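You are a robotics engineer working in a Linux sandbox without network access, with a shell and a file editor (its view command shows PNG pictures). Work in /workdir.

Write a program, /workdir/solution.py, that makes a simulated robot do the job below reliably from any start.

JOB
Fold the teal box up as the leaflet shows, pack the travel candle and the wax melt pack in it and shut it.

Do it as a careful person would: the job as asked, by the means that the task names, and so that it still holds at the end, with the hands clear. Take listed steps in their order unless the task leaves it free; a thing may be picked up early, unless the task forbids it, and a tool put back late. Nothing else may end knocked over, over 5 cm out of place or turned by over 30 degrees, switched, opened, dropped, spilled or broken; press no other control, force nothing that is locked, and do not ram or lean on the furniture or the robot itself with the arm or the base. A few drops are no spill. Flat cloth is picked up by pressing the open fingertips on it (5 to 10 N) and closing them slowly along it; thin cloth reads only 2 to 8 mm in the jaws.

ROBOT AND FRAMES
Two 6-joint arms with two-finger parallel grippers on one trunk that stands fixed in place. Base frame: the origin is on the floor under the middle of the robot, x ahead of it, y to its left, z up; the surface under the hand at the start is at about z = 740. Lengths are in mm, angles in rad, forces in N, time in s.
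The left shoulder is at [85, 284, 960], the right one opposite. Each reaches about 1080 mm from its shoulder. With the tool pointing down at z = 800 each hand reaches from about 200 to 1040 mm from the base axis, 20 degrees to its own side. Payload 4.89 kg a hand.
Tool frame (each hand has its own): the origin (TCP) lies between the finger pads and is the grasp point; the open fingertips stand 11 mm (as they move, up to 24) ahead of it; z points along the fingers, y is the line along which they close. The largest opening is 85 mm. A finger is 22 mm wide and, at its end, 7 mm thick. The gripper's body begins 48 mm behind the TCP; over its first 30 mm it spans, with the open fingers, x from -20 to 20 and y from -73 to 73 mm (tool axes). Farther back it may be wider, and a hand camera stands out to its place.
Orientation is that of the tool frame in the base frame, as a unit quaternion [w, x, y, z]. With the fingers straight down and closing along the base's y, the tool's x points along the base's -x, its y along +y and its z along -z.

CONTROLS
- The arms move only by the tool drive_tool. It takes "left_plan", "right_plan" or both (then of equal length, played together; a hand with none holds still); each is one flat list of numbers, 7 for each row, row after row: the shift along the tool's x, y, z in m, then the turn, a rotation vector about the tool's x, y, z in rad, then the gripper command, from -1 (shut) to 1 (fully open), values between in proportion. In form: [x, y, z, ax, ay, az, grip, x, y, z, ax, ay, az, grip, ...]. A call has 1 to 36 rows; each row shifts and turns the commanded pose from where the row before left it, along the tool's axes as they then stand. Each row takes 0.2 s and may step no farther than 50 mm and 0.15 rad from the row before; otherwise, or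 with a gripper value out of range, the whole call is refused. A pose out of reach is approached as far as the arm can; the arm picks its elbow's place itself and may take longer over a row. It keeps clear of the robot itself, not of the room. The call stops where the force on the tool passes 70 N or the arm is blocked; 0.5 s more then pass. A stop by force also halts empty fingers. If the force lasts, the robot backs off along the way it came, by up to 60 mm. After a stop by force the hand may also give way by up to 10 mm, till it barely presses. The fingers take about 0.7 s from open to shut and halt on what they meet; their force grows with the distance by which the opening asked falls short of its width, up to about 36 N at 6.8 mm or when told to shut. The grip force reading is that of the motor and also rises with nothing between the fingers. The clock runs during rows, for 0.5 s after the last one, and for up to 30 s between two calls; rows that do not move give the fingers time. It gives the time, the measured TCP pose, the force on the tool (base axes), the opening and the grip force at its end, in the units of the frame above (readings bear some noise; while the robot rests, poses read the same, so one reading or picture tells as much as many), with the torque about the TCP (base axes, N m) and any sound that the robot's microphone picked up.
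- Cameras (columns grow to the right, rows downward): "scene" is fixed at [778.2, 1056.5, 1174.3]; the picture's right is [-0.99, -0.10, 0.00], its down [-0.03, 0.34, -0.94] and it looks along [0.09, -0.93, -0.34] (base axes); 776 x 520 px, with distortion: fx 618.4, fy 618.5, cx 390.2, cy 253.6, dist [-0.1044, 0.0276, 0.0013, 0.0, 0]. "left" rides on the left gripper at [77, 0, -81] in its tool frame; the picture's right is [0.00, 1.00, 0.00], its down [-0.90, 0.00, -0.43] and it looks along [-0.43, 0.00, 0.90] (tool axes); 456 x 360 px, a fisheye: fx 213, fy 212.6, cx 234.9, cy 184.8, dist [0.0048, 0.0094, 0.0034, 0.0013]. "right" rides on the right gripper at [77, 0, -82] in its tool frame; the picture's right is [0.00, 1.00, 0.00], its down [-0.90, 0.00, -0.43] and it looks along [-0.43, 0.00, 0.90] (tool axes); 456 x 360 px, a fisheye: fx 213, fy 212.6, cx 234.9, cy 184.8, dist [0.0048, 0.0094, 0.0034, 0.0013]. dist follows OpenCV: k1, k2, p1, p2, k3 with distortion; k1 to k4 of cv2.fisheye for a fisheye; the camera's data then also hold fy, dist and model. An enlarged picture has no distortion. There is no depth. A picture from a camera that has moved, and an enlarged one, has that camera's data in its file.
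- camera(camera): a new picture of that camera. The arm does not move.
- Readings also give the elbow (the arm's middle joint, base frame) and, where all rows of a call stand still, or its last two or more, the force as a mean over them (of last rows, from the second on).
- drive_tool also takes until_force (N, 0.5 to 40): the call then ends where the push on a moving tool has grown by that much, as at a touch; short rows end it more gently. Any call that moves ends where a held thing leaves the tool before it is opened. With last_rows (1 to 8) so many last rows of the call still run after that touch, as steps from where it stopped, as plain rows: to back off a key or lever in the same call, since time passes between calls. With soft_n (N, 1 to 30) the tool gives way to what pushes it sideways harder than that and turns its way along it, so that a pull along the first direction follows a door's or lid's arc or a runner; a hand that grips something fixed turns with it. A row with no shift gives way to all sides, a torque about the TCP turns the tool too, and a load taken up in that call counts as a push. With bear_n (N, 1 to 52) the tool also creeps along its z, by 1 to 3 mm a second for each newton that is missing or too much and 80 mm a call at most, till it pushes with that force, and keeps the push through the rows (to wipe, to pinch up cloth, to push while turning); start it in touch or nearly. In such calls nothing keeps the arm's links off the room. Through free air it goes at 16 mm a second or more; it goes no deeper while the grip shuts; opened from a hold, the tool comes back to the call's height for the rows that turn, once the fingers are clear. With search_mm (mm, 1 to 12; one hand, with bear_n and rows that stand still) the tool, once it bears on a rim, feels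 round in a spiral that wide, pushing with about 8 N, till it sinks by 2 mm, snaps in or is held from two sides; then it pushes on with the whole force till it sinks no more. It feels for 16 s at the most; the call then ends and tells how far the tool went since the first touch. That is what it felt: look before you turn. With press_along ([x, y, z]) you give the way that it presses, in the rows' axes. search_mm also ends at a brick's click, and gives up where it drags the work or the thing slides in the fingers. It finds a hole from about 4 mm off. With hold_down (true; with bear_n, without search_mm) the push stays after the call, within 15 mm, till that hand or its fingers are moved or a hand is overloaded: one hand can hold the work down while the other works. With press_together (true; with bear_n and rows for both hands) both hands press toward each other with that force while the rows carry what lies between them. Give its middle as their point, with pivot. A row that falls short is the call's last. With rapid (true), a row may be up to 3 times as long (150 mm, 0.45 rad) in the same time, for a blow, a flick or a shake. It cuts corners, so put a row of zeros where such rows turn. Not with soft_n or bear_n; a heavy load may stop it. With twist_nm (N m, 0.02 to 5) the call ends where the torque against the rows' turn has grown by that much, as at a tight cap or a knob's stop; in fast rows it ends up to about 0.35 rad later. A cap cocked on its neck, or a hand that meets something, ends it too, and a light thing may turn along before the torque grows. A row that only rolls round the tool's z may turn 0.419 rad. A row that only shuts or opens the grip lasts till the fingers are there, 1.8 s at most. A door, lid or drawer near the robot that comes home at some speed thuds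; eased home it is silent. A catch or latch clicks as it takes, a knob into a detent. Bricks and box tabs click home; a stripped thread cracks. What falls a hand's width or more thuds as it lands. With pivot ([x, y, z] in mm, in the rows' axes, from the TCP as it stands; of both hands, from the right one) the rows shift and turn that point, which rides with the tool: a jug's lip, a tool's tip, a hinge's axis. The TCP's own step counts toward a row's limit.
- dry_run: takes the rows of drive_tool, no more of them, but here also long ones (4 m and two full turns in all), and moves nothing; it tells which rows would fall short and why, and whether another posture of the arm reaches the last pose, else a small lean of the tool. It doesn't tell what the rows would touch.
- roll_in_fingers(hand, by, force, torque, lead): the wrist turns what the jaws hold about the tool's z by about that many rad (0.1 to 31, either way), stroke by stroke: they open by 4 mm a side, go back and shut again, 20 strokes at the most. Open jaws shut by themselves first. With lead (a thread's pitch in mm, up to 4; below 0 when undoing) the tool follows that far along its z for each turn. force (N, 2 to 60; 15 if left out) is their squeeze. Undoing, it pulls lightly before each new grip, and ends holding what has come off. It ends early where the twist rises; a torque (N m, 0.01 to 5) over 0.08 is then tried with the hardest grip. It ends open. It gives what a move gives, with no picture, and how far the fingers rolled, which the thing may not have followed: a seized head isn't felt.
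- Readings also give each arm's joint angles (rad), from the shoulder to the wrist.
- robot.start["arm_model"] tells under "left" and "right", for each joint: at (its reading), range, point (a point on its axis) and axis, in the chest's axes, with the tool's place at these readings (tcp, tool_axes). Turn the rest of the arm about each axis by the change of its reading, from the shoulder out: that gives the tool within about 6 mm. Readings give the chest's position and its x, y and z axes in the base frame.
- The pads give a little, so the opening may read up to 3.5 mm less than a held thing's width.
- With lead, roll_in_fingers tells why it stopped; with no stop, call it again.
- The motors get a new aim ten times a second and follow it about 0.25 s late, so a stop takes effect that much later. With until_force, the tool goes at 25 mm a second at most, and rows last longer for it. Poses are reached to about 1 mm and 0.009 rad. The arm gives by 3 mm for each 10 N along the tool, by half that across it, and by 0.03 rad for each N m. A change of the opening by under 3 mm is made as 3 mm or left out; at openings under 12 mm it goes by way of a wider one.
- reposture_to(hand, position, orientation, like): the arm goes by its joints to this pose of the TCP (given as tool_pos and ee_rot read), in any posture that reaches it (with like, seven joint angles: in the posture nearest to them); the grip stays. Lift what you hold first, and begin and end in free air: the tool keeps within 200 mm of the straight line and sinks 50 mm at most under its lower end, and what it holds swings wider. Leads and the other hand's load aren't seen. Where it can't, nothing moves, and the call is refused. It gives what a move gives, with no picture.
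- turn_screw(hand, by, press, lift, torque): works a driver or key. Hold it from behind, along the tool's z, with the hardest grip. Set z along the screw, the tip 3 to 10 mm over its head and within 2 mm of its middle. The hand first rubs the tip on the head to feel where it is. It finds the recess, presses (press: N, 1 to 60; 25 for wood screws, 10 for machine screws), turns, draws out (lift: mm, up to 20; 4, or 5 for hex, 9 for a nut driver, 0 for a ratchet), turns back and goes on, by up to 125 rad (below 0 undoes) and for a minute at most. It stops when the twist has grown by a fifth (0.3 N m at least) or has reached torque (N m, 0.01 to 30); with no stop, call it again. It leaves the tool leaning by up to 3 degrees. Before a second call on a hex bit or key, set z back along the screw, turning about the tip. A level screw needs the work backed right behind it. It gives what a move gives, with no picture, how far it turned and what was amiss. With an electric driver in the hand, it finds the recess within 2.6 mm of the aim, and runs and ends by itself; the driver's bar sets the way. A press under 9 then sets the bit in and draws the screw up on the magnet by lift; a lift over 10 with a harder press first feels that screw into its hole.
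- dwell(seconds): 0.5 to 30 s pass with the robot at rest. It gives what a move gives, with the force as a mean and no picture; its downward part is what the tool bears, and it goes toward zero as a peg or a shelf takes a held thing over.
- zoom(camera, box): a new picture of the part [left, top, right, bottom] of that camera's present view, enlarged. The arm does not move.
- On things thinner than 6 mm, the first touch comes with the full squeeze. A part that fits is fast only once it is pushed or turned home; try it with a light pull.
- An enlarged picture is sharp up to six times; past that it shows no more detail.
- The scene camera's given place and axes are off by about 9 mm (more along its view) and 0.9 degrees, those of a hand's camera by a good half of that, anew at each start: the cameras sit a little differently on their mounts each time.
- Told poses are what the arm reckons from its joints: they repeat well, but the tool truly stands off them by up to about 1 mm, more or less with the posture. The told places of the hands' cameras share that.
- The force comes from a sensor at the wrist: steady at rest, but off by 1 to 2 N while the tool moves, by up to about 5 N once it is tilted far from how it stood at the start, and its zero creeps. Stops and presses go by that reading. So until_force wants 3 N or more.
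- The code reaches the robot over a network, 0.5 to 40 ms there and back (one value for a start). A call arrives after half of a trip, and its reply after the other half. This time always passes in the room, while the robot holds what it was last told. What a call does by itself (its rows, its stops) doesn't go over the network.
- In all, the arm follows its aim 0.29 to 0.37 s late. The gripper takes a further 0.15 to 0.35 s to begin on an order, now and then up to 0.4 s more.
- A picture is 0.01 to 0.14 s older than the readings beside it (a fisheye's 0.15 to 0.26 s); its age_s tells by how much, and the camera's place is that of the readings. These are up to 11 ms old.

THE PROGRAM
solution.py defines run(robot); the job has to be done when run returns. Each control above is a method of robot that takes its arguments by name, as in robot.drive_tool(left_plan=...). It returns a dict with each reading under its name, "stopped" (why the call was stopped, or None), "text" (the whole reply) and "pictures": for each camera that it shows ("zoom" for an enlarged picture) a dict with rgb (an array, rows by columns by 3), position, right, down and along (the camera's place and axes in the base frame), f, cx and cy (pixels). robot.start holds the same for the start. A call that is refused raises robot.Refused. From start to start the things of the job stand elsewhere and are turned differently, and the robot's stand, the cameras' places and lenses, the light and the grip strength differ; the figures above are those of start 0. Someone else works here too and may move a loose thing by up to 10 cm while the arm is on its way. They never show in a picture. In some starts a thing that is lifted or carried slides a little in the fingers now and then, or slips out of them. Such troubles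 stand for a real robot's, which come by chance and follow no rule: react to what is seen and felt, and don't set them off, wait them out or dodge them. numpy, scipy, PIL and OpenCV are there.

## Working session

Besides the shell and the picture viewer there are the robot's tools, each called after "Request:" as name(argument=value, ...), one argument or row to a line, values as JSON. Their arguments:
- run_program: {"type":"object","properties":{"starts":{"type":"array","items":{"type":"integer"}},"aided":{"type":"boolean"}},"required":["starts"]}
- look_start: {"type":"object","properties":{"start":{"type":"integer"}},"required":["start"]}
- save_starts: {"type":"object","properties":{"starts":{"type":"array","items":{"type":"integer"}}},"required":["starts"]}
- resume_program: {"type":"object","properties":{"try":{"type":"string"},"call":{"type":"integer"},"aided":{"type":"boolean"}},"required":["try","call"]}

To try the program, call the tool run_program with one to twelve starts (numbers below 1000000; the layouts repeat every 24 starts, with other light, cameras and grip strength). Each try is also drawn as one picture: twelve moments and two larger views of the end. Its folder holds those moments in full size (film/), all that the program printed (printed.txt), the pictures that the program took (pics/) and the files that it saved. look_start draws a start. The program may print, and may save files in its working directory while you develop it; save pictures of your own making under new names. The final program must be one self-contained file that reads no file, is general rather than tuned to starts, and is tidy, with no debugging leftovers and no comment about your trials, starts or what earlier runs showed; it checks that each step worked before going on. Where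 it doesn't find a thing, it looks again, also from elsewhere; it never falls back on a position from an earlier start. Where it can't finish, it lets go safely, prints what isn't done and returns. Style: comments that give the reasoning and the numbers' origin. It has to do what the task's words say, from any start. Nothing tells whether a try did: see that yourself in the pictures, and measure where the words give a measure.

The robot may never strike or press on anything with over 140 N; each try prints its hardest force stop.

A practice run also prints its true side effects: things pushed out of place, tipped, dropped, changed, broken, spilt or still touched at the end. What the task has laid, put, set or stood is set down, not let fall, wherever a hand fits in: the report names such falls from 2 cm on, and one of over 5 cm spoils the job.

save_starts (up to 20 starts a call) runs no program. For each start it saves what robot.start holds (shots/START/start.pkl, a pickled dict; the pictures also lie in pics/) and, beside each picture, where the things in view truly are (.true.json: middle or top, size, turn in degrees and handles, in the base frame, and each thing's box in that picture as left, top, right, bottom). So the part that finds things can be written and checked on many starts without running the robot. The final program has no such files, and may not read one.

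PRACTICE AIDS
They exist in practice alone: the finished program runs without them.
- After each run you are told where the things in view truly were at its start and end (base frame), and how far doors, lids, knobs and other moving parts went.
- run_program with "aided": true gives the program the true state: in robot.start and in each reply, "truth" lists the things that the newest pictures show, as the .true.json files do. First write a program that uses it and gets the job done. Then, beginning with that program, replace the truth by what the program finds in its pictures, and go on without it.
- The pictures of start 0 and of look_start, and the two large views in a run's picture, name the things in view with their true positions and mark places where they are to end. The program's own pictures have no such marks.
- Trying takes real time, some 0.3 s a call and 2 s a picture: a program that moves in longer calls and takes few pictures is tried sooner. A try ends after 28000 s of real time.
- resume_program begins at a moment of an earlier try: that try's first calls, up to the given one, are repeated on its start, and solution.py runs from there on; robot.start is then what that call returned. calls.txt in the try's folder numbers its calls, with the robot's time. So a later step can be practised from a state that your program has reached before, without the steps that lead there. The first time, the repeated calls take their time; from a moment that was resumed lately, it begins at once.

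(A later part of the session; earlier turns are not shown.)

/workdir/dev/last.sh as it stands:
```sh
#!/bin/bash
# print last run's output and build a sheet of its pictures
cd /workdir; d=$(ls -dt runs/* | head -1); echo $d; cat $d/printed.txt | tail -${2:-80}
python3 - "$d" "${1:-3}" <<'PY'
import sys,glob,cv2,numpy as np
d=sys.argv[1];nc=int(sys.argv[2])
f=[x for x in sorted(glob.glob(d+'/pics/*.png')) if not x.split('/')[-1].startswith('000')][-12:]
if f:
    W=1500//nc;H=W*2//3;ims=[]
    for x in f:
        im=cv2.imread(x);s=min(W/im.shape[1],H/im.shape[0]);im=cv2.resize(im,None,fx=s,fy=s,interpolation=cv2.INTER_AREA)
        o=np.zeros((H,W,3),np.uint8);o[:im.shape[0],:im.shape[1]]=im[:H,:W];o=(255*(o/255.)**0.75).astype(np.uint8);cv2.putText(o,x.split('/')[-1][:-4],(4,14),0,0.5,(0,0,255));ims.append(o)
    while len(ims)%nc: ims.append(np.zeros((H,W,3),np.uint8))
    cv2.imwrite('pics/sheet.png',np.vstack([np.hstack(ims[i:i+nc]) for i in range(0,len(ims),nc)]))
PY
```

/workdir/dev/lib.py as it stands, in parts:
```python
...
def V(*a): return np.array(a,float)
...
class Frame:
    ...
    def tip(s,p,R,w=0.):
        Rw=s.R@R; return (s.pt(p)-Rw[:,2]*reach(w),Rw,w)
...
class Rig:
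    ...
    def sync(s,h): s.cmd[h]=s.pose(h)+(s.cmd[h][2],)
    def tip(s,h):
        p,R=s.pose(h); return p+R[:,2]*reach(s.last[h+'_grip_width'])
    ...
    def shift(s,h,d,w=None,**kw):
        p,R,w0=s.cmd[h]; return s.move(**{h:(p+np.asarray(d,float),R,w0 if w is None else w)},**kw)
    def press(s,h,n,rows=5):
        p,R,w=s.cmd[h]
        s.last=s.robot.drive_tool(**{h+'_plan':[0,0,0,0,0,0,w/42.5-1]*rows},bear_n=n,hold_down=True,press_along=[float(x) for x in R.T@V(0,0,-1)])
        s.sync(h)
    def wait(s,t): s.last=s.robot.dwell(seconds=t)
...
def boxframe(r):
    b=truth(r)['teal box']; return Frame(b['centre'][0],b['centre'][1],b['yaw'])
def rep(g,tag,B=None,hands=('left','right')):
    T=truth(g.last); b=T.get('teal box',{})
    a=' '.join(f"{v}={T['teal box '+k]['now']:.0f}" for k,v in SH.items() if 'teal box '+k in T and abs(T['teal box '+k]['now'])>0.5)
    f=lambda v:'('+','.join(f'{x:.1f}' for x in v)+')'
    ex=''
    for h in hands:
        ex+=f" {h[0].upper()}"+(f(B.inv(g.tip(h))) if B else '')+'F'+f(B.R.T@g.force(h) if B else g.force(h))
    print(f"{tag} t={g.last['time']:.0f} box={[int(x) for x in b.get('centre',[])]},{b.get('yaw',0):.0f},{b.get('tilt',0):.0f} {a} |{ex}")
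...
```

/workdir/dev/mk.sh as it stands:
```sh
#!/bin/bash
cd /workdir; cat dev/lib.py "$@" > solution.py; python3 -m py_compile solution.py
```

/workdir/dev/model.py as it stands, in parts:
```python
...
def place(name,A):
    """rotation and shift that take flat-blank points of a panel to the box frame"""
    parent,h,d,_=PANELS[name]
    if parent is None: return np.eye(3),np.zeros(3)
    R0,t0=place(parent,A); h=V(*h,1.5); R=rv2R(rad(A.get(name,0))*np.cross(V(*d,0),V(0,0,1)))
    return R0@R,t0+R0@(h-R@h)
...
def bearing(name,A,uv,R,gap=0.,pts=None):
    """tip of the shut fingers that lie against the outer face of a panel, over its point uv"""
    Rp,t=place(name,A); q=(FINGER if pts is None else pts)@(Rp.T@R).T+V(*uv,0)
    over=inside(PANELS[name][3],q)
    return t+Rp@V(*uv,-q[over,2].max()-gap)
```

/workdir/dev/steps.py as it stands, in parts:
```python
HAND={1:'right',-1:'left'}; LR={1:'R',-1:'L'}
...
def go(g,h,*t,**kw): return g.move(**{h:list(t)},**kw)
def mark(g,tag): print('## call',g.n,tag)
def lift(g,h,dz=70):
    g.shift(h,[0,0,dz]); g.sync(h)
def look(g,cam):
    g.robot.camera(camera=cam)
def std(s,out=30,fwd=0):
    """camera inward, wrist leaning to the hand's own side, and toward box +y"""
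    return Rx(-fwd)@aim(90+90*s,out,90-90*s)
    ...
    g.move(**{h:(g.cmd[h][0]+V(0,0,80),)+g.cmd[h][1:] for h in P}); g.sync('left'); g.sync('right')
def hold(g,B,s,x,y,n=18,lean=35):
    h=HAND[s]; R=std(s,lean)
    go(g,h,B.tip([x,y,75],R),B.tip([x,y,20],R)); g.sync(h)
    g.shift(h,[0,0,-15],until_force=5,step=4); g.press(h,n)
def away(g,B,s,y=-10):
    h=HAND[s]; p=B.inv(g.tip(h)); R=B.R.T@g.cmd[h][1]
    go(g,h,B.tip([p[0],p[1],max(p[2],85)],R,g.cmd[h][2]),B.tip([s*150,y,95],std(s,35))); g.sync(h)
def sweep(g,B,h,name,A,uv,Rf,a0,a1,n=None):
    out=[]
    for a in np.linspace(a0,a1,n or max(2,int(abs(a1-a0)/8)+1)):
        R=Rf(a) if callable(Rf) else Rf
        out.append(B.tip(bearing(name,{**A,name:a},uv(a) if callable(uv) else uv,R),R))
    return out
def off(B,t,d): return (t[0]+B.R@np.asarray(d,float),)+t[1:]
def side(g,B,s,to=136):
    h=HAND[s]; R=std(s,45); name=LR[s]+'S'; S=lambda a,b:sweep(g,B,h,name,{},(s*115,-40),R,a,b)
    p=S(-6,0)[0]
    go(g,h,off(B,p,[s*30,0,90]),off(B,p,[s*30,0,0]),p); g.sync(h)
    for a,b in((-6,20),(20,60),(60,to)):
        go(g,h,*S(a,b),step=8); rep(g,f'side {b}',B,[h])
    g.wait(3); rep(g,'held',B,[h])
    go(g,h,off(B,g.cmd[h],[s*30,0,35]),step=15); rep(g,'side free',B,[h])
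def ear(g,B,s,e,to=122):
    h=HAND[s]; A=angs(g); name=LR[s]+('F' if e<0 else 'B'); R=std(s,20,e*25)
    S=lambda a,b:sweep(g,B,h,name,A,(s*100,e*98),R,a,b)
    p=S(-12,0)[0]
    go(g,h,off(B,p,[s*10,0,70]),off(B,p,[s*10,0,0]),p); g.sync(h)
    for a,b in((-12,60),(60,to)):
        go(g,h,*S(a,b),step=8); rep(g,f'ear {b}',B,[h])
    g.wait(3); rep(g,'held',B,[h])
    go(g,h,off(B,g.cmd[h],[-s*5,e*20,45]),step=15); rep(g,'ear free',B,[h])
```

View /workdir/pics/sheet.png

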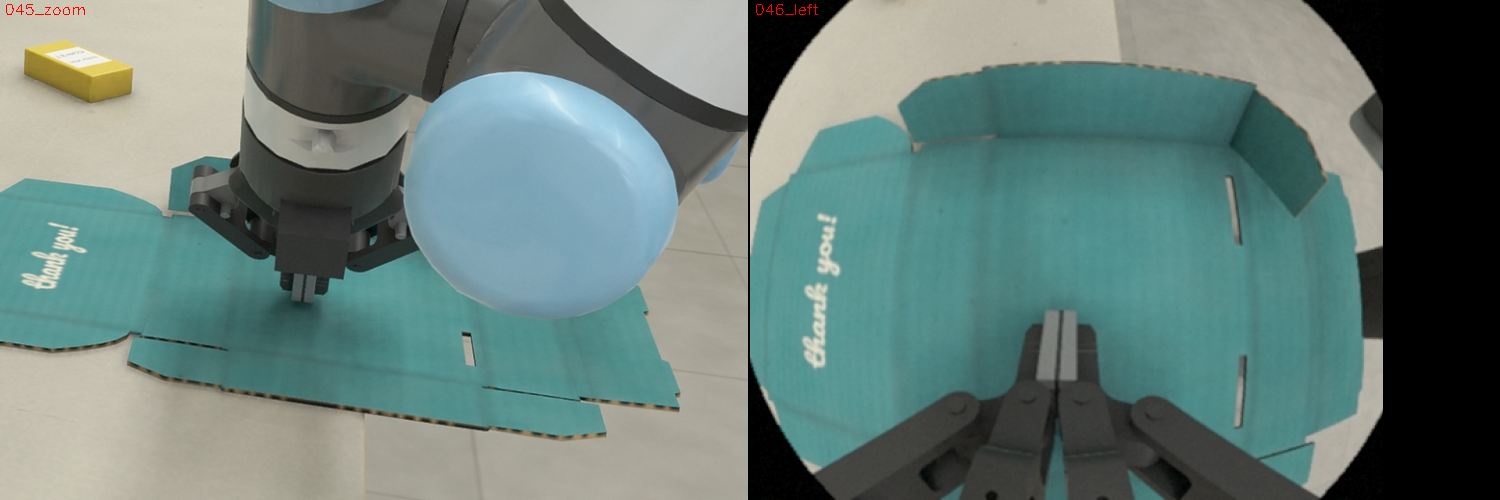

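View /workdir/runs/019_start15/film.png

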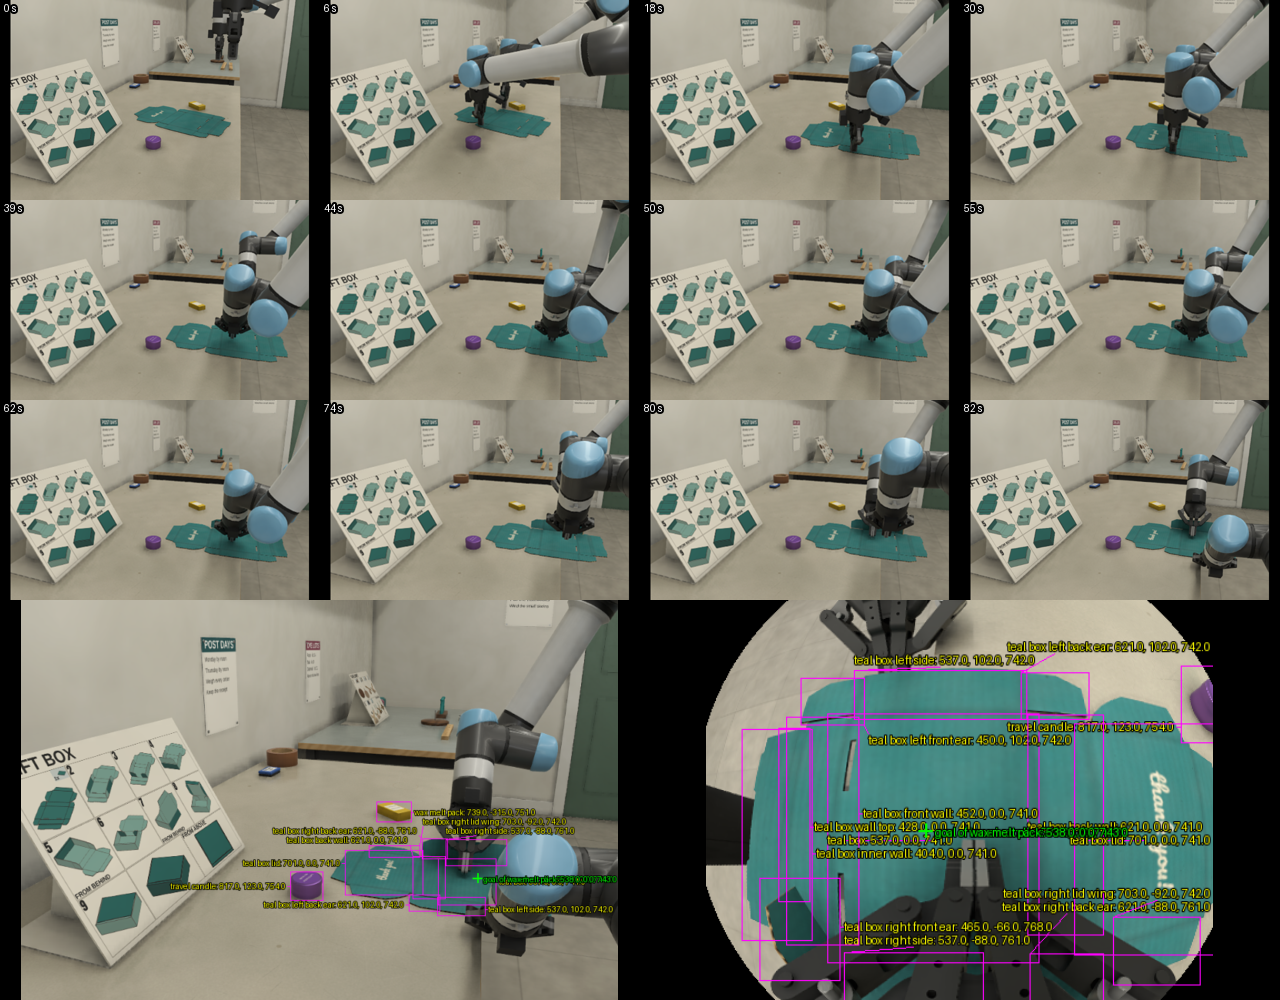

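```bash
cd /workdir; python3 - <<'E'
s=open('dev/steps.py').read()
s=s.replace("S=lambda a,b:sweep(g,B,h,name,{},(s*115,-40),R,a,b)\n    p=S(-6,0)[0]","S=lambda a,b:sweep(g,B,h,name,{},lambda a:(s*np.interp(a,[0,70],[124,114]),-45),R,a,b)\n    p=S(-4,0)[0]")
s=s.replace("for a,b in((-6,20),(20,60),(60,to)):","for a,b in((-4,to),):")
s=s.replace("for a,b in((-12,60),(60,to)):","for a,b in((-12,to),):")
s=s.replace("    go(g,h,off(B,g.cmd[h],[-s*5,e*20,45]),step=15); rep(g,'ear free',B,[h])","    P=S(to,50); go(g,h,*P,off(B,P[-1],[0,0,50]),step=15); rep(g,'ear free',B,[h])")
s+='''
def front(g,B,s=1):
    h=HAND[s]; R=std(s,45,-15); S=lambda a,b:sweep(g,B,h,'FW',{},lambda a:(s*np.interp(a,[0,60],[82,70]),-96),R,a,b)
    p=S(-5,0)[0]
    go(g,h,off(B,p,[s*40,-15,90]),off(B,p,[s*40,-15,0]),p); g.sync(h)
    for a,b in((-5,30),(30,60),(60,92)):
        go(g,h,*S(a,b),step=8); rep(g,f'front {b}',B,[h])
    g.wait(3); rep(g,'held',B,[h])
'''
open('dev/steps.py','w').write(s)
E
cat > dev/e7.py <<'E'
def run(robot):
    g=Rig(robot); B=boxframe(g.last)
    for s in(1,-1):
        away(g,B,s); hold(g,B,-s,-s*10,25); side(g,B,s); away(g,B,s)
        ear(g,B,s,-1,128); look(g,HAND[-s]); away(g,B,s); away(g,B,-s); B=boxframe(g.last); mark(g,'side')
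    hold(g,B,-1,-10,25); mark(g,'hold'); front(g,B); look(g,'left'); mark(g,'front')
E
dev/mk.sh dev/model.py dev/steps.py dev/e7.py
```

```text
(no output)
```

Request:
resume_program(
  try="019_start15",
  call=18,
  aided=true,
)

```text
start 15: the program ran to its end; ended at 127 s after 41 calls; force stops 0; side effects: gift post is still touched; gift post front is still touched; picture: runs/020_start15/film.png
truly, at the start (base frame, mm): teal box middle [735.0, -130.0, 741.0], turned -105.0 degrees; travel candle middle [817.0, 123.0, 754.0], turned 78.0 degrees; teal box inside top [737.0, -131.0, 743.0], turned -105.0 degrees; wax melt pack middle [739.0, -315.0, 751.0], turned -130.0 degrees; teal box right side middle [709.0, -229.0, 741.0], turned to 0.0 degrees (shut 90.0, open 0.0); teal box right front ear middle [625.0, -207.0, 741.0], turned to -0.0 degrees (shut 90.0, open 0.0); teal box right back ear middle [790.0, -250.0, 741.0], turned to 0.0 degrees (shut 90.0, open 0.0); teal box front wall middle [653.0, -109.0, 741.0], turned to -0.0 degrees (shut 90.0, open 0.0); teal box wall top middle [630.0, -103.0, 741.0], turned to -0.0 degrees (shut 90.0, open 0.0); teal box right lid wing middle [873.0, -262.0, 741.0], turned to 0.0 degrees (shut 90.0, open 0.0); teal box inner wall middle [607.0, -97.0, 741.0], turned to 0.0 degrees (shut 90.0, open 0.0); teal box back wall middle [817.0, -152.0, 741.0], turned to -0.0 degrees (shut 90.0, open 0.0); teal box lid middle [894.0, -173.0, 741.0], turned to -0.0 degrees (shut 90.0, open 0.0); teal box left front ear middle [678.0, -10.0, 741.0], turned to -0.0 degrees (shut 90.0, open 0.0); teal box left side middle [761.0, -32.0, 741.0], turned to 0.0 degrees (shut 90.0, open 0.0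); teal box left back ear middle [842.0, -54.0, 741.0], turned to 0.0 degrees (shut 90.0, open 0.0)
truly, at the end (base frame, mm): teal box middle [539.0, 2.0, 741.0], turned -93.0 degrees; travel candle middle [817.0, 123.0, 754.0], turned 78.0 degrees; teal box inside top [540.0, 2.0, 743.0], turned -93.0 degrees; wax melt pack middle [739.0, -315.0, 751.0], turned -130.0 degrees; teal box right front ear middle [477.0, -60.0, 770.0], turned to 94.0 degrees (shut 90.0, open 0.0); teal box back wall middle [623.0, -2.0, 742.0], turned to 0.0 degrees (shut 90.0, open 0.0); teal box left side middle [543.0, 92.0, 761.0], turned to 67.8 degrees (shut 90.0, open 0.0); teal box right side middle [534.0, -87.0, 761.0], turned to 68.3 degrees (shut 90.0, open 0.0); teal box left back ear middle [627.0, 87.0, 760.0], turned to 0.0 degrees (shut 90.0, open 0.0); teal box front wall middle [475.0, 6.0, 762.0], turned to 91.9 degrees (shut 90.0, open 0.0); teal box wall top middle [476.0, 6.0, 786.0], turned to -0.0 degrees (shut 90.0, open 0.0); teal box left front ear middle [483.0, 71.0, 770.0], turned to 93.9 degrees (shut 90.0, open 0.0); teal box inner wall middle [477.0, 6.0, 810.0], turned to -0.0 degrees (shut 90.0, open 0.0); teal box right back ear middle [618.0, -91.0, 760.0], turned to 0.0 degrees (shut 90.0, open 0.0); teal box lid middle [703.0, -6.0, 742.0], turned to -0.0 degrees (shut 90.0, open 0.0); teal box left lid wing middle [710.0, 86.0, 742.0], turned to 0.0 degrees (shut 90.0, open 0.0)
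truly, parts that move: teal box right side turns from 90 (shut) to 0 (open) degrees: 0 at the start, 0 to 132.6 on the way, 68.3 at the end; teal box right front ear turns from 90 (shut) to 0 (open) degrees: -0 at the start, -0 to 124.4 on the way, 94 at the end; teal box right back ear turns from 90 (shut) to 0 (open) degrees: 0 at the start, 0 to 0 on the way, 0 at the end; teal box front wall turns from 90 (shut) to 0 (open) degrees: -0 at the start, -0 to 91.9 on the way, 91.9 at the end; teal box wall top turns from 90 (shut) to 0 (open) degrees: -0 at the start, -0 to -0 on the way, -0 at the end; teal box right lid wing turns from 90 (shut) to 0 (open) degrees: 0 at the start, 0 to 0 on the way, 0 at the end; teal box inner wall turns from 90 (shut) to 0 (open) degrees: 0 at the start, 0 to 0 on the way, -0 at the end; teal box back wall turns from 90 (shut) to 0 (open) degrees: -0 at the start, -0 to 1.8 on the way, 0 at the end
side 136 t=48 box=[536, 0, 741],-90,0 RS=132 | R(60.4,-44.6,26.9)F(-0.2,0.8,5.9)
held t=52 box=[536, 0, 741],-90,0 RS=133 | R(60.3,-44.5,26.8)F(-0.4,0.9,5.9)
side free t=53 box=[536, 0, 741],-90,0 RS=75 | R(89.8,-45.5,60.1)F(-2.8,0.4,5.0)
ear 128 t=61 box=[536, 0, 741],-90,0 RS=76 RF=124 | R(50.3,-48.9,29.5)F(-1.0,-1.5,2.4)
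held t=65 box=[536, 0, 741],-90,0 RS=76 RF=124 | R(50.2,-48.9,29.5)F(-1.0,-1.1,2.6)
ear free t=68 box=[536, 0, 741],-90,0 RS=72 RF=70 | R(65.9,-94.0,75.0)F(-0.4,0.4,1.4)
## call 16 side
side 136 t=86 box=[537, 0, 741],-90,0 LS=132 RS=72 RF=70 | L(-60.2,-44.5,27.4)F(-1.0,-1.1,0.7)
held t=89 box=[537, 0, 741],-90,0 LS=132 RS=72 RF=70 | L(-60.1,-44.4,27.4)F(-0.8,-0.8,0.5)
side free t=91 box=[537, 0, 741],-90,0 LS=74 RS=72 RF=70 | L(-89.6,-45.5,60.6)F(0.6,-0.4,-2.5)
ear 128 t=99 box=[537, 0, 741],-90,0 LS=76 RS=72 LF=124 RF=70 | L(-50.2,-49.7,30.0)F(0.2,-1.1,-1.1)
held t=102 box=[537, 0, 741],-90,0 LS=76 RS=72 LF=124 RF=70 | L(-50.1,-49.6,30.1)F(0.2,-0.8,-0.9)
ear free t=106 box=[537, 0, 741],-90,0 LS=72 RS=72 LF=70 RF=70 | L(-67.3,-94.5,75.6)F(0.1,-0.2,-1.4)
## call 32 side
## call 35 hold
front 30 t=120 box=[537, 1, 742],-91,0 LS=72 RS=72 LF=70 RF=70 FW=15 | R(77.0,-104.9,-6.6)F(0.0,2.0,0.7)
front 60 t=122 box=[537, 3, 743],-94,2 LS=69 RS=70 LF=74 RF=74 FW=56 BW=2 | R(71.9,-95.7,19.3)F(3.8,-2.4,-1.0)
front 92 t=123 box=[538, 3, 741],-93,0 LS=68 RS=68 LF=93 RF=93 FW=92 | R(70.9,-75.9,33.2)F(1.6,-4.4,2.7)
held t=127 box=[539, 2, 741],-93,0 LS=68 RS=68 LF=94 RF=94 FW=92 | R(70.8,-75.4,33.6)F(1.2,-3.4,2.8)
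## call 41 front
```

```bash
cd /workdir; tail -3 runs/020_start15/calls.txt; cat > dev/e7.py <<'E'
def run(robot):
    g=Rig(robot); B=boxframe(g.last); h='right'; R=std(1,35,-15)
    def P(a,fw=92): return B.tip(bearing('IW',{'FW':fw,'WT':a/2,'IW':a/2},(35,-143),R),R)
    go(g,h,off(B,g.cmd[h],[0,-15,0]),off(B,P(0),[0,-20,0]),P(0),step=15); rep(g,'up',B,[h])
    for a in range(30,181,30):
        R=std(1,35,np.interp(a,[30,150],[-15,20]))
        go(g,h,P(a-20),P(a-10),P(a),step=8); rep(g,f'roll {a}',B,[h])
        if a in(60,120,180): look(g,'left')
    g.wait(3); rep(g,'held',B,[h]); print(g.last['text'][-300:])
    go(g,h,off(B,g.cmd[h],[0,25,0]),off(B,g.cmd[h],[0,25,70])); rep(g,'free',B,[h]); look(g,'left')
E
dev/mk.sh dev/model.py dev/steps.py dev/e7.py
```

```text
57 123.2 s drive_tool
58 126.8 s dwell
59 126.8 s camera
```

Request:
resume_program(
  try="020_start15",
  call=59,
  aided=true,
)

```text
start 15: the program crashed; ended at 137 s after 8 calls; force stops 1, the hardest at 71 N; side effects: gift post is still touched; gift post inner is still touched; picture: runs/021_start15/film.png
truly, at the start (base frame, mm): teal box middle [735.0, -130.0, 741.0], turned -105.0 degrees; travel candle middle [817.0, 123.0, 754.0], turned 78.0 degrees; teal box inside top [737.0, -131.0, 743.0], turned -105.0 degrees; wax melt pack middle [739.0, -315.0, 751.0], turned -130.0 degrees; teal box right side middle [709.0, -229.0, 741.0], turned to 0.0 degrees (shut 90.0, open 0.0); teal box right front ear middle [625.0, -207.0, 741.0], turned to -0.0 degrees (shut 90.0, open 0.0); teal box right back ear middle [790.0, -250.0, 741.0], turned to 0.0 degrees (shut 90.0, open 0.0); teal box front wall middle [653.0, -109.0, 741.0], turned to -0.0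 degrees (shut 90.0, open 0.0); teal box wall top middle [630.0, -103.0, 741.0], turned to -0.0 degrees (shut 90.0, open 0.0); teal box right lid wing middle [873.0, -262.0, 741.0], turned to 0.0 degrees (shut 90.0, open 0.0); teal box inner wall middle [607.0, -97.0, 741.0], turned to 0.0 degrees (shut 90.0, open 0.0); teal box back wall middle [817.0, -152.0, 741.0], turned to -0.0 degrees (shut 90.0, open 0.0); teal box lid middle [894.0, -173.0, 741.0], turned to -0.0 degrees (shut 90.0, open 0.0); teal box left front ear middle [678.0, -10.0, 741.0], turned to -0.0 degrees (shut 90.0, open 0.0); teal box left side middle [761.0, -32.0, 741.0], turned to 0.0 degrees (shut 90.0, open 0.0); teal box left back ear middle [842.0, -54.0, 741.0], turned to 0.0 degrees (shut 90.0, open 0.0)
truly, at the end (base frame, mm): teal box middle [543.0, 2.0, 742.0], turned -84.0 degrees; travel candle middle [817.0, 123.0, 754.0], turned 78.0 degrees; teal box inside top [545.0, 2.0, 743.0], turned -84.0 degrees; wax melt pack middle [739.0, -315.0, 751.0], turned -130.0 degrees; teal box inner wall middle [506.0, -2.0, 785.0], turned to 43.0 degrees (shut 90.0, open 0.0); teal box wall top middle [484.0, -4.0, 784.0], turned to 46.9 degrees (shut 90.0, open 0.0); teal box right side middle [551.0, -82.0, 762.0], turned to 81.0 degrees (shut 90.0, open 0.0); teal box back wall middle [628.0, 10.0, 744.0], turned to -0.5 degrees (shut 90.0, open 0.0); teal box left side middle [534.0, 86.0, 762.0], turned to 81.0 degrees (shut 90.0, open 0.0); teal box front wall middle [480.0, -4.0, 761.0], turned to 93.6 degrees (shut 90.0, open 0.0); teal box left front ear middle [489.0, 60.0, 764.0], turned to 119.2 degrees (shut 90.0, open 0.0); teal box left back ear middle [618.0, 95.0,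 764.0], turned to 0.0 degrees (shut 90.0, open 0.0); teal box right back ear middle [635.0, -74.0, 764.0], turned to 0.0 degrees (shut 90.0, open 0.0); teal box lid middle [707.0, 18.0, 745.0], turned to -0.0 degrees (shut 90.0, open 0.0); teal box left lid wing middle [700.0, 110.0, 745.0], turned to 0.0 degrees (shut 90.0, open 0.0); teal box right lid wing middle [718.0, -73.0, 745.0], turned to 0.0 degrees (shut 90.0, open 0.0)
truly, parts that move: teal box right side turns from 90 (shut) to 0 (open) degrees: 0 at the start, 0 to 132.6 on the way, 81 at the end; teal box right front ear turns from 90 (shut) to 0 (open) degrees: -0 at the start, -0 to 124.4 on the way, 118.2 at the end; teal box right back ear turns from 90 (shut) to 0 (open) degrees: 0 at the start, 0 to 0 on the way, 0 at the end; teal box front wall turns from 90 (shut) to 0 (open) degrees: -0 at the start, -0 to 97.4 on the way, 93.6 at the end; teal box wall top turns from 90 (shut) to 0 (open) degrees: -0 at the start, -0 to 56.9 on the way, 46.9 at the end; teal box right lid wing turns from 90 (shut) to 0 (open) degrees: 0 at the start, 0 to 0 on the way, 0 at the end; teal box inner wall turns from 90 (shut) to 0 (open) degrees: 0 at the start, 0 to 43.1 on the way, 43 at the end; teal box back wall turns from 90 (shut) to 0 (open) degrees: -0 at the start, -0.5 to 1.8 on the way, -0.5 at the end
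up t=129 box=[539, 2, 741],-93,0 LS=68 RS=68 LF=89 RF=89 FW=88 WT=4 IW=3 | R(34.5,-72.5,81.5)F(-1.7,-0.6,4.2)
roll 30 t=131 box=[539, 2, 741],-93,0 LS=68 RS=68 LF=109 RF=110 FW=97 WT=10 IW=8 | R(34.1,-51.2,81.1)F(-1.1,-3.5,3.8)
roll 60 t=132 box=[544, 2, 741],-89,0 LS=68 RS=68 LF=105 RF=105 FW=96 WT=14 IW=12 | R(35.9,-39.5,80.0)F(6.5,-21.4,26.8)
roll 90 t=134 box=[544, 2, 741],-84,0 LS=76 RS=76 LF=113 RF=112 FW=91 WT=57 IW=17 | R(36.1,-24.5,59.2)F(6.0,-4.3,14.7)
roll 120 t=135 box=[543, 2, 741],-84,0 LS=80 RS=80 LF=120 RF=119 FW=94 WT=48 IW=38 | R(35.7,-21.0,52.7)F(3.2,-4.0,42.8)
STOP stopped in row 4 (right hand): the force on the tool passed its limit at 71 N (the readings are from after the stop); the commanded pose is now the measured one
Traceback (most recent call last):
  File "solution.py", line 209, in run
    go(g,h,P(a-20),P(a-10),P(a),step=8); rep(g,f'roll {a}',B,[h])
    ~~^^^^^^^^^^^^^^^^^^^^^^^^^^^^^^^^^
  File "solution.py", line 141, in go
    def go(g,h,*t,**kw): return g.move(**{h:list(t)},**kw)
                                ~~~~~~^^^^^^^^^^^^^^^^^^^^
  File "solution.py", line 70, in move
    if not ('until_force' in kw and 'as was asked' in (s.last['stopped'] or '')): raise RuntimeError('move failed')
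                                                                                  ^^^^^^^^^^^^^^^^^^^^^^^^^^^^^^^^^
RuntimeError: move failed
```

```bash
cd /workdir; dev/last.sh 2 0
```

```text
runs/021_start15
```

View /workdir/pics/sheet.png

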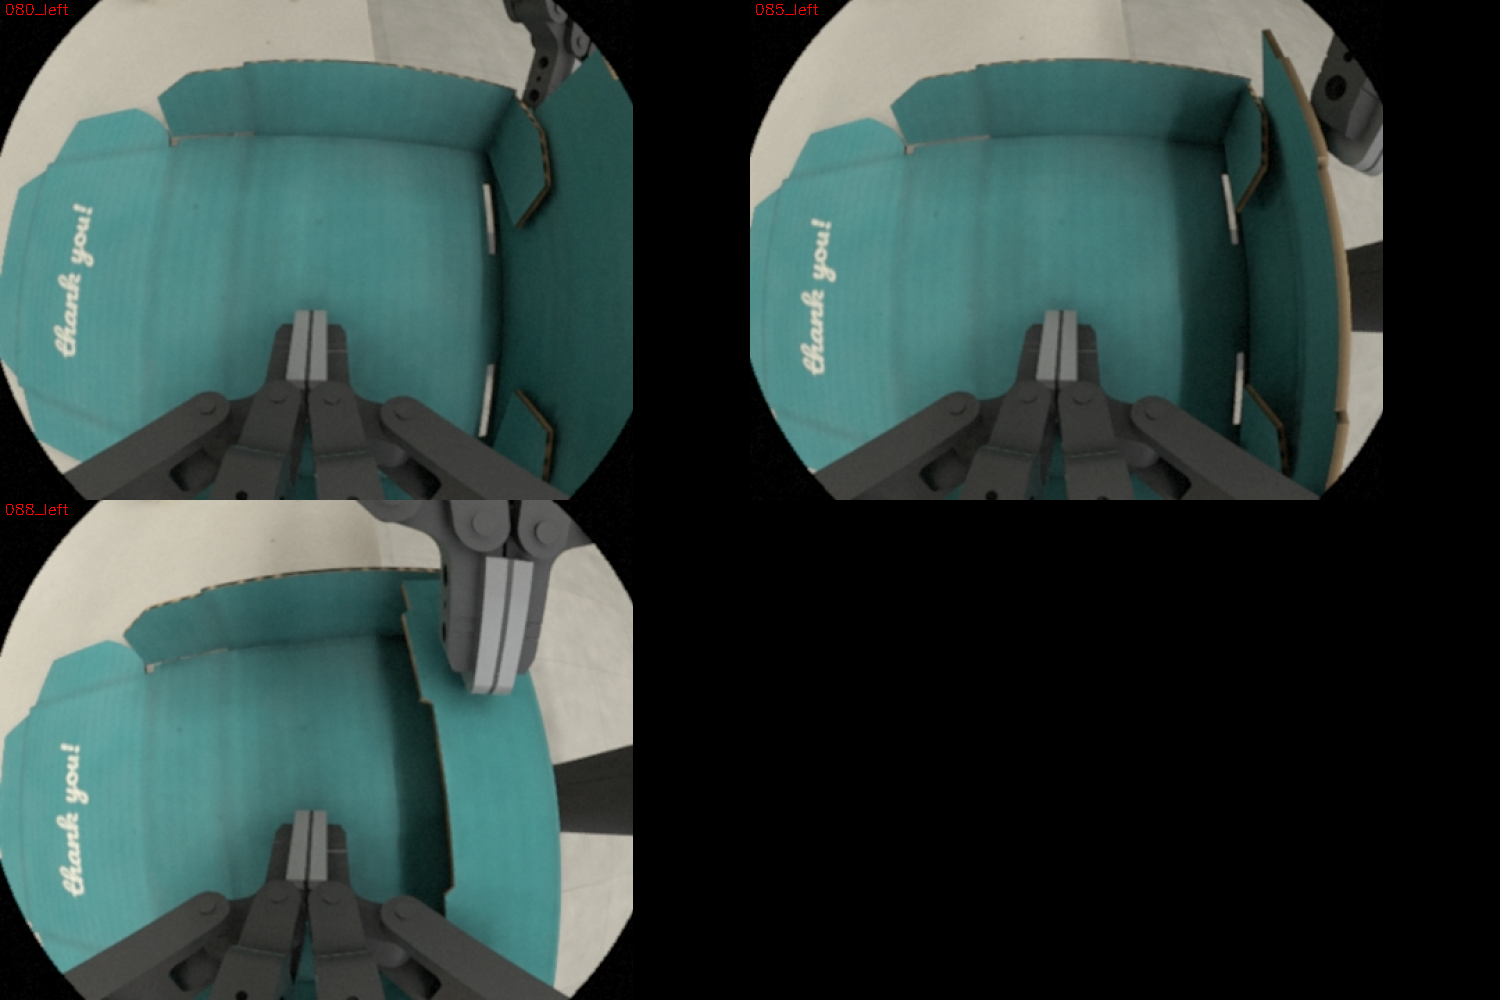

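```bash
cd /workdir; cat > dev/e7.py <<'E'
def run(robot):
    g=Rig(robot); B=boxframe(g.last); h='right'; R=std(1,35,-15)
    lift(g,'left',30); hold(g,B,-1,-10,58,25); mark(g,'held')
    def P(a,fw=86): return B.tip(bearing('IW',{'FW':fw,'WT':a/2,'IW':a/2},(35,-143),R),R)
    go(g,h,off(B,g.cmd[h],[0,-15,0]),off(B,P(0),[0,-20,0]),P(0),step=15); rep(g,'up',B,[h])
    for a in range(20,181,20):
        R=std(1,35,np.interp(a,[30,150],[-15,20]))
        go(g,h,P(a-10),P(a),step=8); rep(g,f'roll {a}',B,[h])
        if a in(60,120,180): look(g,'left')
    g.wait(3); rep(g,'held',B,[h]); print(g.last['text'][-300:])
    go(g,h,off(B,g.cmd[h],[0,25,0]),off(B,g.cmd[h],[0,25,70])); rep(g,'free',B,[h]); look(g,'left')
E
dev/mk.sh dev/model.py dev/steps.py dev/e7.py
```

```text
(no output)
```

Request:
resume_program(
  try="020_start15",
  call=59,
  aided=true,
)

```text
start 15: the program ran to its end; ended at 150 s after 20 calls; force stops 0; side effects: gift post is still touched; picture: runs/022_start15/film.png
truly, at the start (base frame, mm): teal box middle [735.0, -130.0, 741.0], turned -105.0 degrees; travel candle middle [817.0, 123.0, 754.0], turned 78.0 degrees; teal box inside top [737.0, -131.0, 743.0], turned -105.0 degrees; wax melt pack middle [739.0, -315.0, 751.0], turned -130.0 degrees; teal box right side middle [709.0, -229.0, 741.0], turned to 0.0 degrees (shut 90.0, open 0.0); teal box right front ear middle [625.0, -207.0, 741.0], turned to -0.0 degrees (shut 90.0, open 0.0); teal box right back ear middle [790.0, -250.0, 741.0], turned to 0.0 degrees (shut 90.0, open 0.0); teal box front wall middle [653.0, -109.0, 741.0], turned to -0.0 degrees (shut 90.0, open 0.0); teal box wall top middle [630.0, -103.0, 741.0], turned to -0.0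 degrees (shut 90.0, open 0.0); teal box right lid wing middle [873.0, -262.0, 741.0], turned to 0.0 degrees (shut 90.0, open 0.0); teal box inner wall middle [607.0, -97.0, 741.0], turned to 0.0 degrees (shut 90.0, open 0.0); teal box back wall middle [817.0, -152.0, 741.0], turned to -0.0 degrees (shut 90.0, open 0.0); teal box lid middle [894.0, -173.0, 741.0], turned to -0.0 degrees (shut 90.0, open 0.0); teal box left front ear middle [678.0, -10.0, 741.0], turned to -0.0 degrees (shut 90.0, open 0.0); teal box left side middle [761.0, -32.0, 741.0], turned to 0.0 degrees (shut 90.0, open 0.0); teal box left back ear middle [842.0, -54.0, 741.0], turned to 0.0 degrees (shut 90.0, open 0.0)
truly, at the end (base frame, mm): teal box middle [567.0, 9.0, 741.0], turned -90.0 degrees; travel candle middle [817.0, 123.0, 754.0], turned 78.0 degrees; teal box inside top [569.0, 9.0, 743.0], turned -90.0 degrees; wax melt pack middle [739.0, -315.0, 751.0], turned -130.0 degrees; teal box back wall middle [652.0, 9.0, 741.0], turned to 0.0 degrees (shut 90.0, open 0.0); teal box right front ear middle [494.0, -60.0, 769.0], turned to 60.6 degrees (shut 90.0, open 0.0); teal box left side middle [566.0, 98.0, 761.0], turned to 67.6 degrees (shut 90.0, open 0.0); teal box left back ear middle [650.0, 99.0, 760.0], turned to 0.0 degrees (shut 90.0, open 0.0); teal box right side middle [567.0, -80.0, 761.0], turned to 68.3 degrees (shut 90.0, open 0.0); teal box wall top middle [467.0, 9.0, 769.0], turned to 0.9 degrees (shut 90.0, open 0.0); teal box inner wall middle [449.0, 8.0, 783.0], turned to 0.6 degrees (shut 90.0, open 0.0); teal box front wall middle [486.0, 9.0, 754.0], turned to 37.3 degrees (shut 90.0, open 0.0); teal box right back ear middle [651.0, -80.0, 760.0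], turned to 0.0 degrees (shut 90.0, open 0.0); teal box left front ear middle [497.0, 76.0, 770.0], turned to 70.5 degrees (shut 90.0, open 0.0); teal box lid middle [731.0, 10.0, 742.0], turned to -0.0 degrees (shut 90.0, open 0.0); teal box left lid wing middle [733.0, 102.0, 742.0], turned to 0.0 degrees (shut 90.0, open 0.0)
truly, parts that move: teal box right side turns from 90 (shut) to 0 (open) degrees: 0 at the start, 0 to 68.6 on the way, 68.3 at the end; teal box right front ear turns from 90 (shut) to 0 (open) degrees: -0 at the start, -0 to 94 on the way, 60.6 at the end; teal box right back ear turns from 90 (shut) to 0 (open) degrees: 0 at the start, 0 to 0 on the way, 0 at the end; teal box front wall turns from 90 (shut) to 0 (open) degrees: -0 at the start, -0 to 91.9 on the way, 37.3 at the end; teal box wall top turns from 90 (shut) to 0 (open) degrees: -0 at the start, -0 to 0.9 on the way, 0.9 at the end; teal box right lid wing turns from 90 (shut) to 0 (open) degrees: 0 at the start, 0 to 0 on the way, 0 at the end; teal box inner wall turns from 90 (shut) to 0 (open) degrees: 0 at the start, 0 to 0.6 on the way, 0.6 at the end; teal box back wall turns from 90 (shut) to 0 (open) degrees: -0 at the start, -0 to 0.1 on the way, 0 at the end
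## call 4 held
up t=135 box=[566, 9, 741],-90,0 LS=68 RS=68 LF=70 RF=70 FW=50 WT=1 IW=1 | R(34.4,-82.6,80.1)F(-1.0,0.2,4.0)
roll 20 t=136 box=[566, 9, 741],-90,0 LS=68 RS=68 LF=70 RF=70 FW=50 WT=1 IW=1 | R(34.6,-66.3,82.2)F(-1.6,0.0,4.2)
roll 40 t=137 box=[566, 9, 741],-90,0 LS=68 RS=68 LF=70 RF=70 FW=50 WT=1 IW=1 | R(34.7,-53.4,80.4)F(-1.6,0.4,3.7)
roll 60 t=139 box=[566, 9, 741],-90,0 LS=68 RS=68 LF=70 RF=70 FW=50 WT=1 IW=1 | R(34.9,-42.4,74.2)F(-1.7,1.0,3.7)
roll 80 t=140 box=[566, 9, 741],-90,0 LS=68 RS=68 LF=70 RF=70 FW=50 WT=1 IW=1 | R(34.0,-33.6,64.8)F(-1.0,-0.1,4.0)
roll 100 t=141 box=[566, 9, 741],-90,0 LS=68 RS=68 LF=70 RF=70 FW=50 WT=1 IW=1 | R(35.0,-28.9,52.6)F(-2.1,0.4,4.0)
roll 120 t=142 box=[566, 9, 741],-90,0 LS=68 RS=68 LF=70 RF=70 FW=50 WT=1 IW=1 | R(34.7,-28.1,42.1)F(-1.2,0.9,3.6)
roll 140 t=143 box=[567, 9, 741],-90,0 LS=68 RS=68 LF=70 RF=70 FW=50 WT=1 IW=1 | R(34.2,-31.2,30.4)F(-2.4,0.1,3.3)
roll 160 t=144 box=[567, 9, 741],-90,0 LS=68 RS=68 LF=70 RF=64 FW=41 WT=1 IW=1 | R(34.3,-37.2,20.7)F(-1.7,0.9,4.0)
roll 180 t=145 box=[567, 9, 741],-90,0 LS=68 RS=69 LF=70 RF=53 FW=28 WT=1 IW=1 | R(34.2,-42.3,14.9)F(-0.5,3.0,6.9)
held t=149 box=[567, 9, 741],-90,0 LS=68 RS=69 LF=70 RF=52 FW=27 WT=1 IW=1 | R(34.2,-42.4,14.7)F(-1.9,2.7,7.2)
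7.16]
right_ft_torque: [-0.49, -0.09, 0.09]
right_grip_width: 0.0
right_finger_force: 21.2
right_joint angles: [0.192, 0.59, 0.0, 2.014, 2.44, 0.899, 1.864]
right_elbow: [290.9, -367.9, 1313.1]
chest position: [-0.6, -0.0, 960.1]
chest axes: [[1.0, 0.0, 0.0006], [0.0, 1.0, 0.0], [-0.0006, 0.0, 1.0]]
free t=150 box=[567, 9, 741],-90,0 LS=68 RS=68 LF=70 RF=61 FW=37 WT=1 IW=1 | R(34.4,-18.1,83.7)F(-1.5,0.8,4.1)
```

```bash
cd /workdir; python3 - <<'E'
s=open('dev/steps.py').read()
s=s.replace("def hold(g,B,s,x,y,n=18,lean=35):\n    h=HAND[s]; R=std(s,lean)","def hold(g,B,s,x,y,n=25,lean=35,fwd=0):\n    h=HAND[s]; R=std(s,lean,fwd)")
s=s.replace("g.shift(h,[0,0,-15],until_force=5,step=4); g.press(h,n)","g.shift(h,[0,0,-18],until_force=5,step=4); g.press(h,n)")
s=s.replace("go(g,h,B.tip([x,y,75],R),B.tip([x,y,20],R))","go(g,h,B.tip([x,y,75],R),B.tip([x,y,22],R))")
open('dev/steps.py','w').write(s)
E
cat > dev/e7.py <<'E'
def run(robot):
    g=Rig(robot); B=boxframe(g.last); h='right'; R=std(1,35,-15)
    hold(g,B,-1,-5,12,30,28,28); front(g,B); mark(g,'front'); B=boxframe(g.last)
    def P(a,fw=86): return B.tip(bearing('IW',{'FW':fw,'WT':a/2,'IW':a/2},(35,-143),R),R)
    go(g,h,off(B,g.cmd[h],[0,-15,0]),off(B,P(0),[0,-20,0]),P(0),step=15); rep(g,'up',B,[h])
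    for a in range(20,181,20):
        R=std(1,35,np.interp(a,[30,150],[-15,10]))
        go(g,h,P(a-10),P(a),step=8); rep(g,f'roll {a}',B,[h])
        if a in(60,120,180): look(g,'left')
    g.wait(3); rep(g,'held',B,[h])
    go(g,h,off(B,g.cmd[h],[0,20,0]),off(B,g.cmd[h],[0,20,70])); rep(g,'free',B,[h]); look(g,'left')
E
dev/mk.sh dev/model.py dev/steps.py dev/e7.py
```

```text
(no output)
```

Request:
resume_program(
  try="020_start15",
  call=50,
  aided=true,
)

```text
start 15: the program crashed; ended at 139 s after 19 calls; force stops 1, the hardest at 73 N; side effects: gift post is still touched; gift post inner is still touched; picture: runs/023_start15/film.png
truly, at the start (base frame, mm): teal box middle [735.0, -130.0, 741.0], turned -105.0 degrees; travel candle middle [817.0, 123.0, 754.0], turned 78.0 degrees; teal box inside top [737.0, -131.0, 743.0], turned -105.0 degrees; wax melt pack middle [739.0, -315.0, 751.0], turned -130.0 degrees; teal box right side middle [709.0, -229.0, 741.0], turned to 0.0 degrees (shut 90.0, open 0.0); teal box right front ear middle [625.0, -207.0, 741.0], turned to -0.0 degrees (shut 90.0, open 0.0); teal box right back ear middle [790.0, -250.0, 741.0], turned to 0.0 degrees (shut 90.0, open 0.0); teal box front wall middle [653.0, -109.0, 741.0], turned to -0.0 degrees (shut 90.0, open 0.0); teal box wall top middle [630.0, -103.0, 741.0], turned to -0.0 degrees (shut 90.0, open 0.0); teal box right lid wing middle [873.0, -262.0, 741.0], turned to 0.0 degrees (shut 90.0, open 0.0); teal box inner wall middle [607.0, -97.0, 741.0], turned to 0.0 degrees (shut 90.0, open 0.0); teal box back wall middle [817.0, -152.0, 741.0], turned to -0.0 degrees (shut 90.0, open 0.0); teal box lid middle [894.0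, -173.0, 741.0], turned to -0.0 degrees (shut 90.0, open 0.0); teal box left front ear middle [678.0, -10.0, 741.0], turned to -0.0 degrees (shut 90.0, open 0.0); teal box left side middle [761.0, -32.0, 741.0], turned to 0.0 degrees (shut 90.0, open 0.0); teal box left back ear middle [842.0, -54.0, 741.0], turned to 0.0 degrees (shut 90.0, open 0.0)
truly, at the end (base frame, mm): teal box middle [538.0, 0.0, 743.0], turned -91.0 degrees; travel candle middle [817.0, 123.0, 754.0], turned 78.0 degrees; teal box inside top [540.0, 0.0, 745.0], turned -91.0 degrees; wax melt pack middle [739.0, -315.0, 751.0], turned -130.0 degrees; teal box right front ear middle [493.0, -71.0, 760.0], turned to 139.9 degrees (shut 90.0, open 0.0); teal box inner wall middle [501.0, 1.0, 783.0], turned to 28.3 degrees (shut 90.0, open 0.0); teal box back wall middle [622.0, -1.0, 756.0], turned to -0.4 degrees (shut 90.0, open 0.0); teal box wall top middle [479.0, 1.0, 776.0], turned to 45.2 degrees (shut 90.0, open 0.0); teal box right side middle [534.0, -87.0, 762.0], turned to 72.9 degrees (shut 90.0, open 0.0); teal box left side middle [537.0, 88.0, 763.0], turned to 72.9 degrees (shut 90.0, open 0.0); teal box front wall middle [476.0, 1.0, 753.0], turned to 101.2 degrees (shut 90.0, open 0.0); teal box left front ear middle [495.0, 73.0, 761.0], turned to 139.9 degrees (shut 90.0, open 0.0); teal box left back ear middle [620.0, 86.0, 776.0], turned to 0.0 degrees (shut 90.0, open 0.0); teal box right back ear middle [617.0, -89.0, 775.0], turned to 0.0 degrees (shut 90.0, open 0.0); teal box lid middle [701.0, -3.0, 768.0], turned to -0.0 degrees (shut 90.0, open 0.0); teal box left lid wing middle [705.0, 89.0, 769.0], turned to 0.0 degrees (shut 90.0, open 0.0)
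truly, parts that move: teal box right side turns from 90 (shut) to 0 (open) degrees: 0 at the start, 0 to 132.6 on the way, 72.9 at the end; teal box right front ear turns from 90 (shut) to 0 (open) degrees: -0 at the start, -0 to 139.9 on the way, 139.9 at the end; teal box right back ear turns from 90 (shut) to 0 (open) degrees: 0 at the start, 0 to 0 on the way, 0 at the end; teal box front wall turns from 90 (shut) to 0 (open) degrees: -0 at the start, -0 to 101.9 on the way, 101.2 at the end; teal box wall top turns from 90 (shut) to 0 (open) degrees: -0 at the start, -0 to 47.3 on the way, 45.2 at the end; teal box right lid wing turns from 90 (shut) to 0 (open) degrees: 0 at the start, 0 to 0 on the way, 0 at the end; teal box inner wall turns from 90 (shut) to 0 (open) degrees: 0 at the start, 0 to 28.3 on the way, 28.3 at the end; teal box back wall turns from 90 (shut) to 0 (open) degrees: -0 at the start, -0.4 to -0 on the way, -0.4 at the end
front 30 t=120 box=[537, 0, 741],-90,0 LS=72 RS=72 LF=70 RF=70 FW=16 | R(77.9,-104.6,-7.1)F(1.7,1.8,-1.6)
front 60 t=122 box=[537, 0, 741],-91,0 LS=68 RS=69 LF=76 RF=76 FW=60 | R(71.1,-95.1,19.8)F(1.7,-1.3,0.2)
front 92 t=124 box=[538, 0, 741],-91,0 LS=68 RS=68 LF=95 RF=95 FW=92 | R(70.2,-75.0,33.7)F(0.3,-4.5,2.3)
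held t=127 box=[538, 0, 741],-91,0 LS=68 RS=68 LF=95 RF=95 FW=92 | R(70.1,-74.2,34.2)F(0.2,-3.4,2.7)
## call 8 front
up t=130 box=[538, 0, 741],-91,0 LS=68 RS=68 LF=86 RF=86 FW=82 WT=4 IW=3 | R(35.4,-83.2,79.8)F(-2.2,-0.6,3.4)
roll 20 t=131 box=[538, 0, 741],-91,0 LS=68 RS=68 LF=91 RF=91 FW=91 WT=5 IW=5 | R(35.4,-67.3,82.2)F(-1.5,-1.3,3.2)
roll 40 t=132 box=[538, 0, 741],-91,0 LS=68 RS=68 LF=105 RF=105 FW=96 WT=9 IW=7 | R(35.1,-54.9,80.1)F(-2.4,-1.9,4.0)
roll 60 t=133 box=[538, 0, 741],-91,0 LS=67 RS=67 LF=115 RF=115 FW=99 WT=17 IW=12 | R(35.4,-43.3,75.3)F(-1.9,-2.8,7.9)
roll 80 t=134 box=[538, 0, 741],-91,0 LS=66 RS=66 LF=120 RF=120 FW=100 WT=36 IW=13 | R(35.4,-34.2,66.4)F(-2.3,-0.8,10.2)
roll 100 t=135 box=[538, 0, 741],-91,0 LS=70 RS=70 LF=133 RF=133 FW=101 WT=47 IW=15 | R(35.4,-28.6,58.5)F(-1.5,-0.0,18.8)
roll 120 t=136 box=[538, 0, 741],-91,0 LS=71 RS=71 LF=136 RF=137 FW=102 WT=46 IW=22 | R(35.5,-27.1,56.2)F(-1.8,-3.7,40.6)
roll 140 t=138 box=[538, 0, 742],-91,5 LS=72 RS=72 LF=139 RF=139 FW=102 WT=44 IW=28 | R(35.6,-30.7,52.5)F(1.3,-10.0,61.2)
STOP stopped in row 2 (right hand): the force on the tool passed its limit at 73 N (the readings are from after the stop); the commanded pose is now the measured one
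Traceback (most recent call last):
  File "solution.py", line 210, in run
    go(g,h,P(a-10),P(a),step=8); rep(g,f'roll {a}',B,[h])
    ~~^^^^^^^^^^^^^^^^^^^^^^^^^
  File "solution.py", line 141, in go
    def go(g,h,*t,**kw): return g.move(**{h:list(t)},**kw)
                                ~~~~~~^^^^^^^^^^^^^^^^^^^^
  File "solution.py", line 70, in move
    if not ('until_force' in kw and 'as was asked' in (s.last['stopped'] or '')): raise RuntimeError('move failed')
                                                                                  ^^^^^^^^^^^^^^^^^^^^^^^^^^^^^^^^^
RuntimeError: move failed
```

```bash
cd /workdir; cat >> dev/steps.py <<'E'
def chainpose(B,fw,a,x=35,v=-132,w=0.,out=25,s=1):
    Rp,t=place('IW',{'FW':fw,'WT':a/2,'IW':a/2})
    return B.tip(t+Rp@V(s*x,v,1.5),std(s,out,fw+a-90),w)
def crease(g,B,h='right'):
    R=std(1,25); C=lambda *a,**k:chainpose(B,*a,**k)
    go(g,h,off(B,g.cmd[h],[0,-45,-10]),off(B,g.cmd[h],[35,-45,-5]),B.tip([110,-120,110],R,85),B.tip([35,-100,110],R,85),B.tip([35,-100,50],R,85))
    go(g,h,B.tip([35,-75,62],R,85),C(88,0,w=40),step=10); go(g,h,C(88,0),hold=4); rep(g,'pinched',B,[h]); print(g.last[h+'_grip_width'])
    go(g,h,*[C(88-60*t,104*t) for t in np.linspace(0,1,9)],step=8); rep(g,'creased',B,[h]); g.wait(3); look(g,'left')
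    go(g,h,*[C(28+56*t,104-52*t) for t in np.linspace(0,1,9)],step=8); rep(g,'upright',B,[h]); g.wait(2); look(g,'left')
    go(g,h,*[C(84-30*t,52+5*t) for t in np.linspace(0,1,4)],step=8); go(g,h,C(54,57,w=35),hold=2); go(g,h,C(54,57,v=-180,w=35)); rep(g,'let go',B,[h])
E
cat > dev/e7.py <<'E'
def run(robot):
    g=Rig(robot); B=boxframe(g.last); h='right'; R=std(1,35,-15)
    crease(g,B); mark(g,'creased')
    def P(fw,a): return B.tip(bearing('IW',{'FW':fw,'WT':a/2,'IW':a/2},(35,-143),R),R)
    go(g,h,off(B,P(52,57),[0,-20,30]),off(B,P(52,57),[0,-20,0]),P(52,57),step=15); rep(g,'up',B,[h])
    for fw,a in((70,57),(84,60),(86,80),(86,100),(86,120),(86,140),(86,160),(88,175)):
        R=std(1,35,np.interp(a,[50,150],[-15,10]))
        go(g,h,P(fw,a),step=5); rep(g,f'roll {fw} {a}',B,[h])
        if a in(80,120,175): look(g,'left')
    g.wait(3); rep(g,'held',B,[h])
    go(g,h,off(B,g.cmd[h],[0,20,0]),off(B,g.cmd[h],[0,20,70])); rep(g,'free',B,[h]); look(g,'left')
E
dev/mk.sh dev/model.py dev/steps.py dev/e7.py
```

```text
(no output)
```

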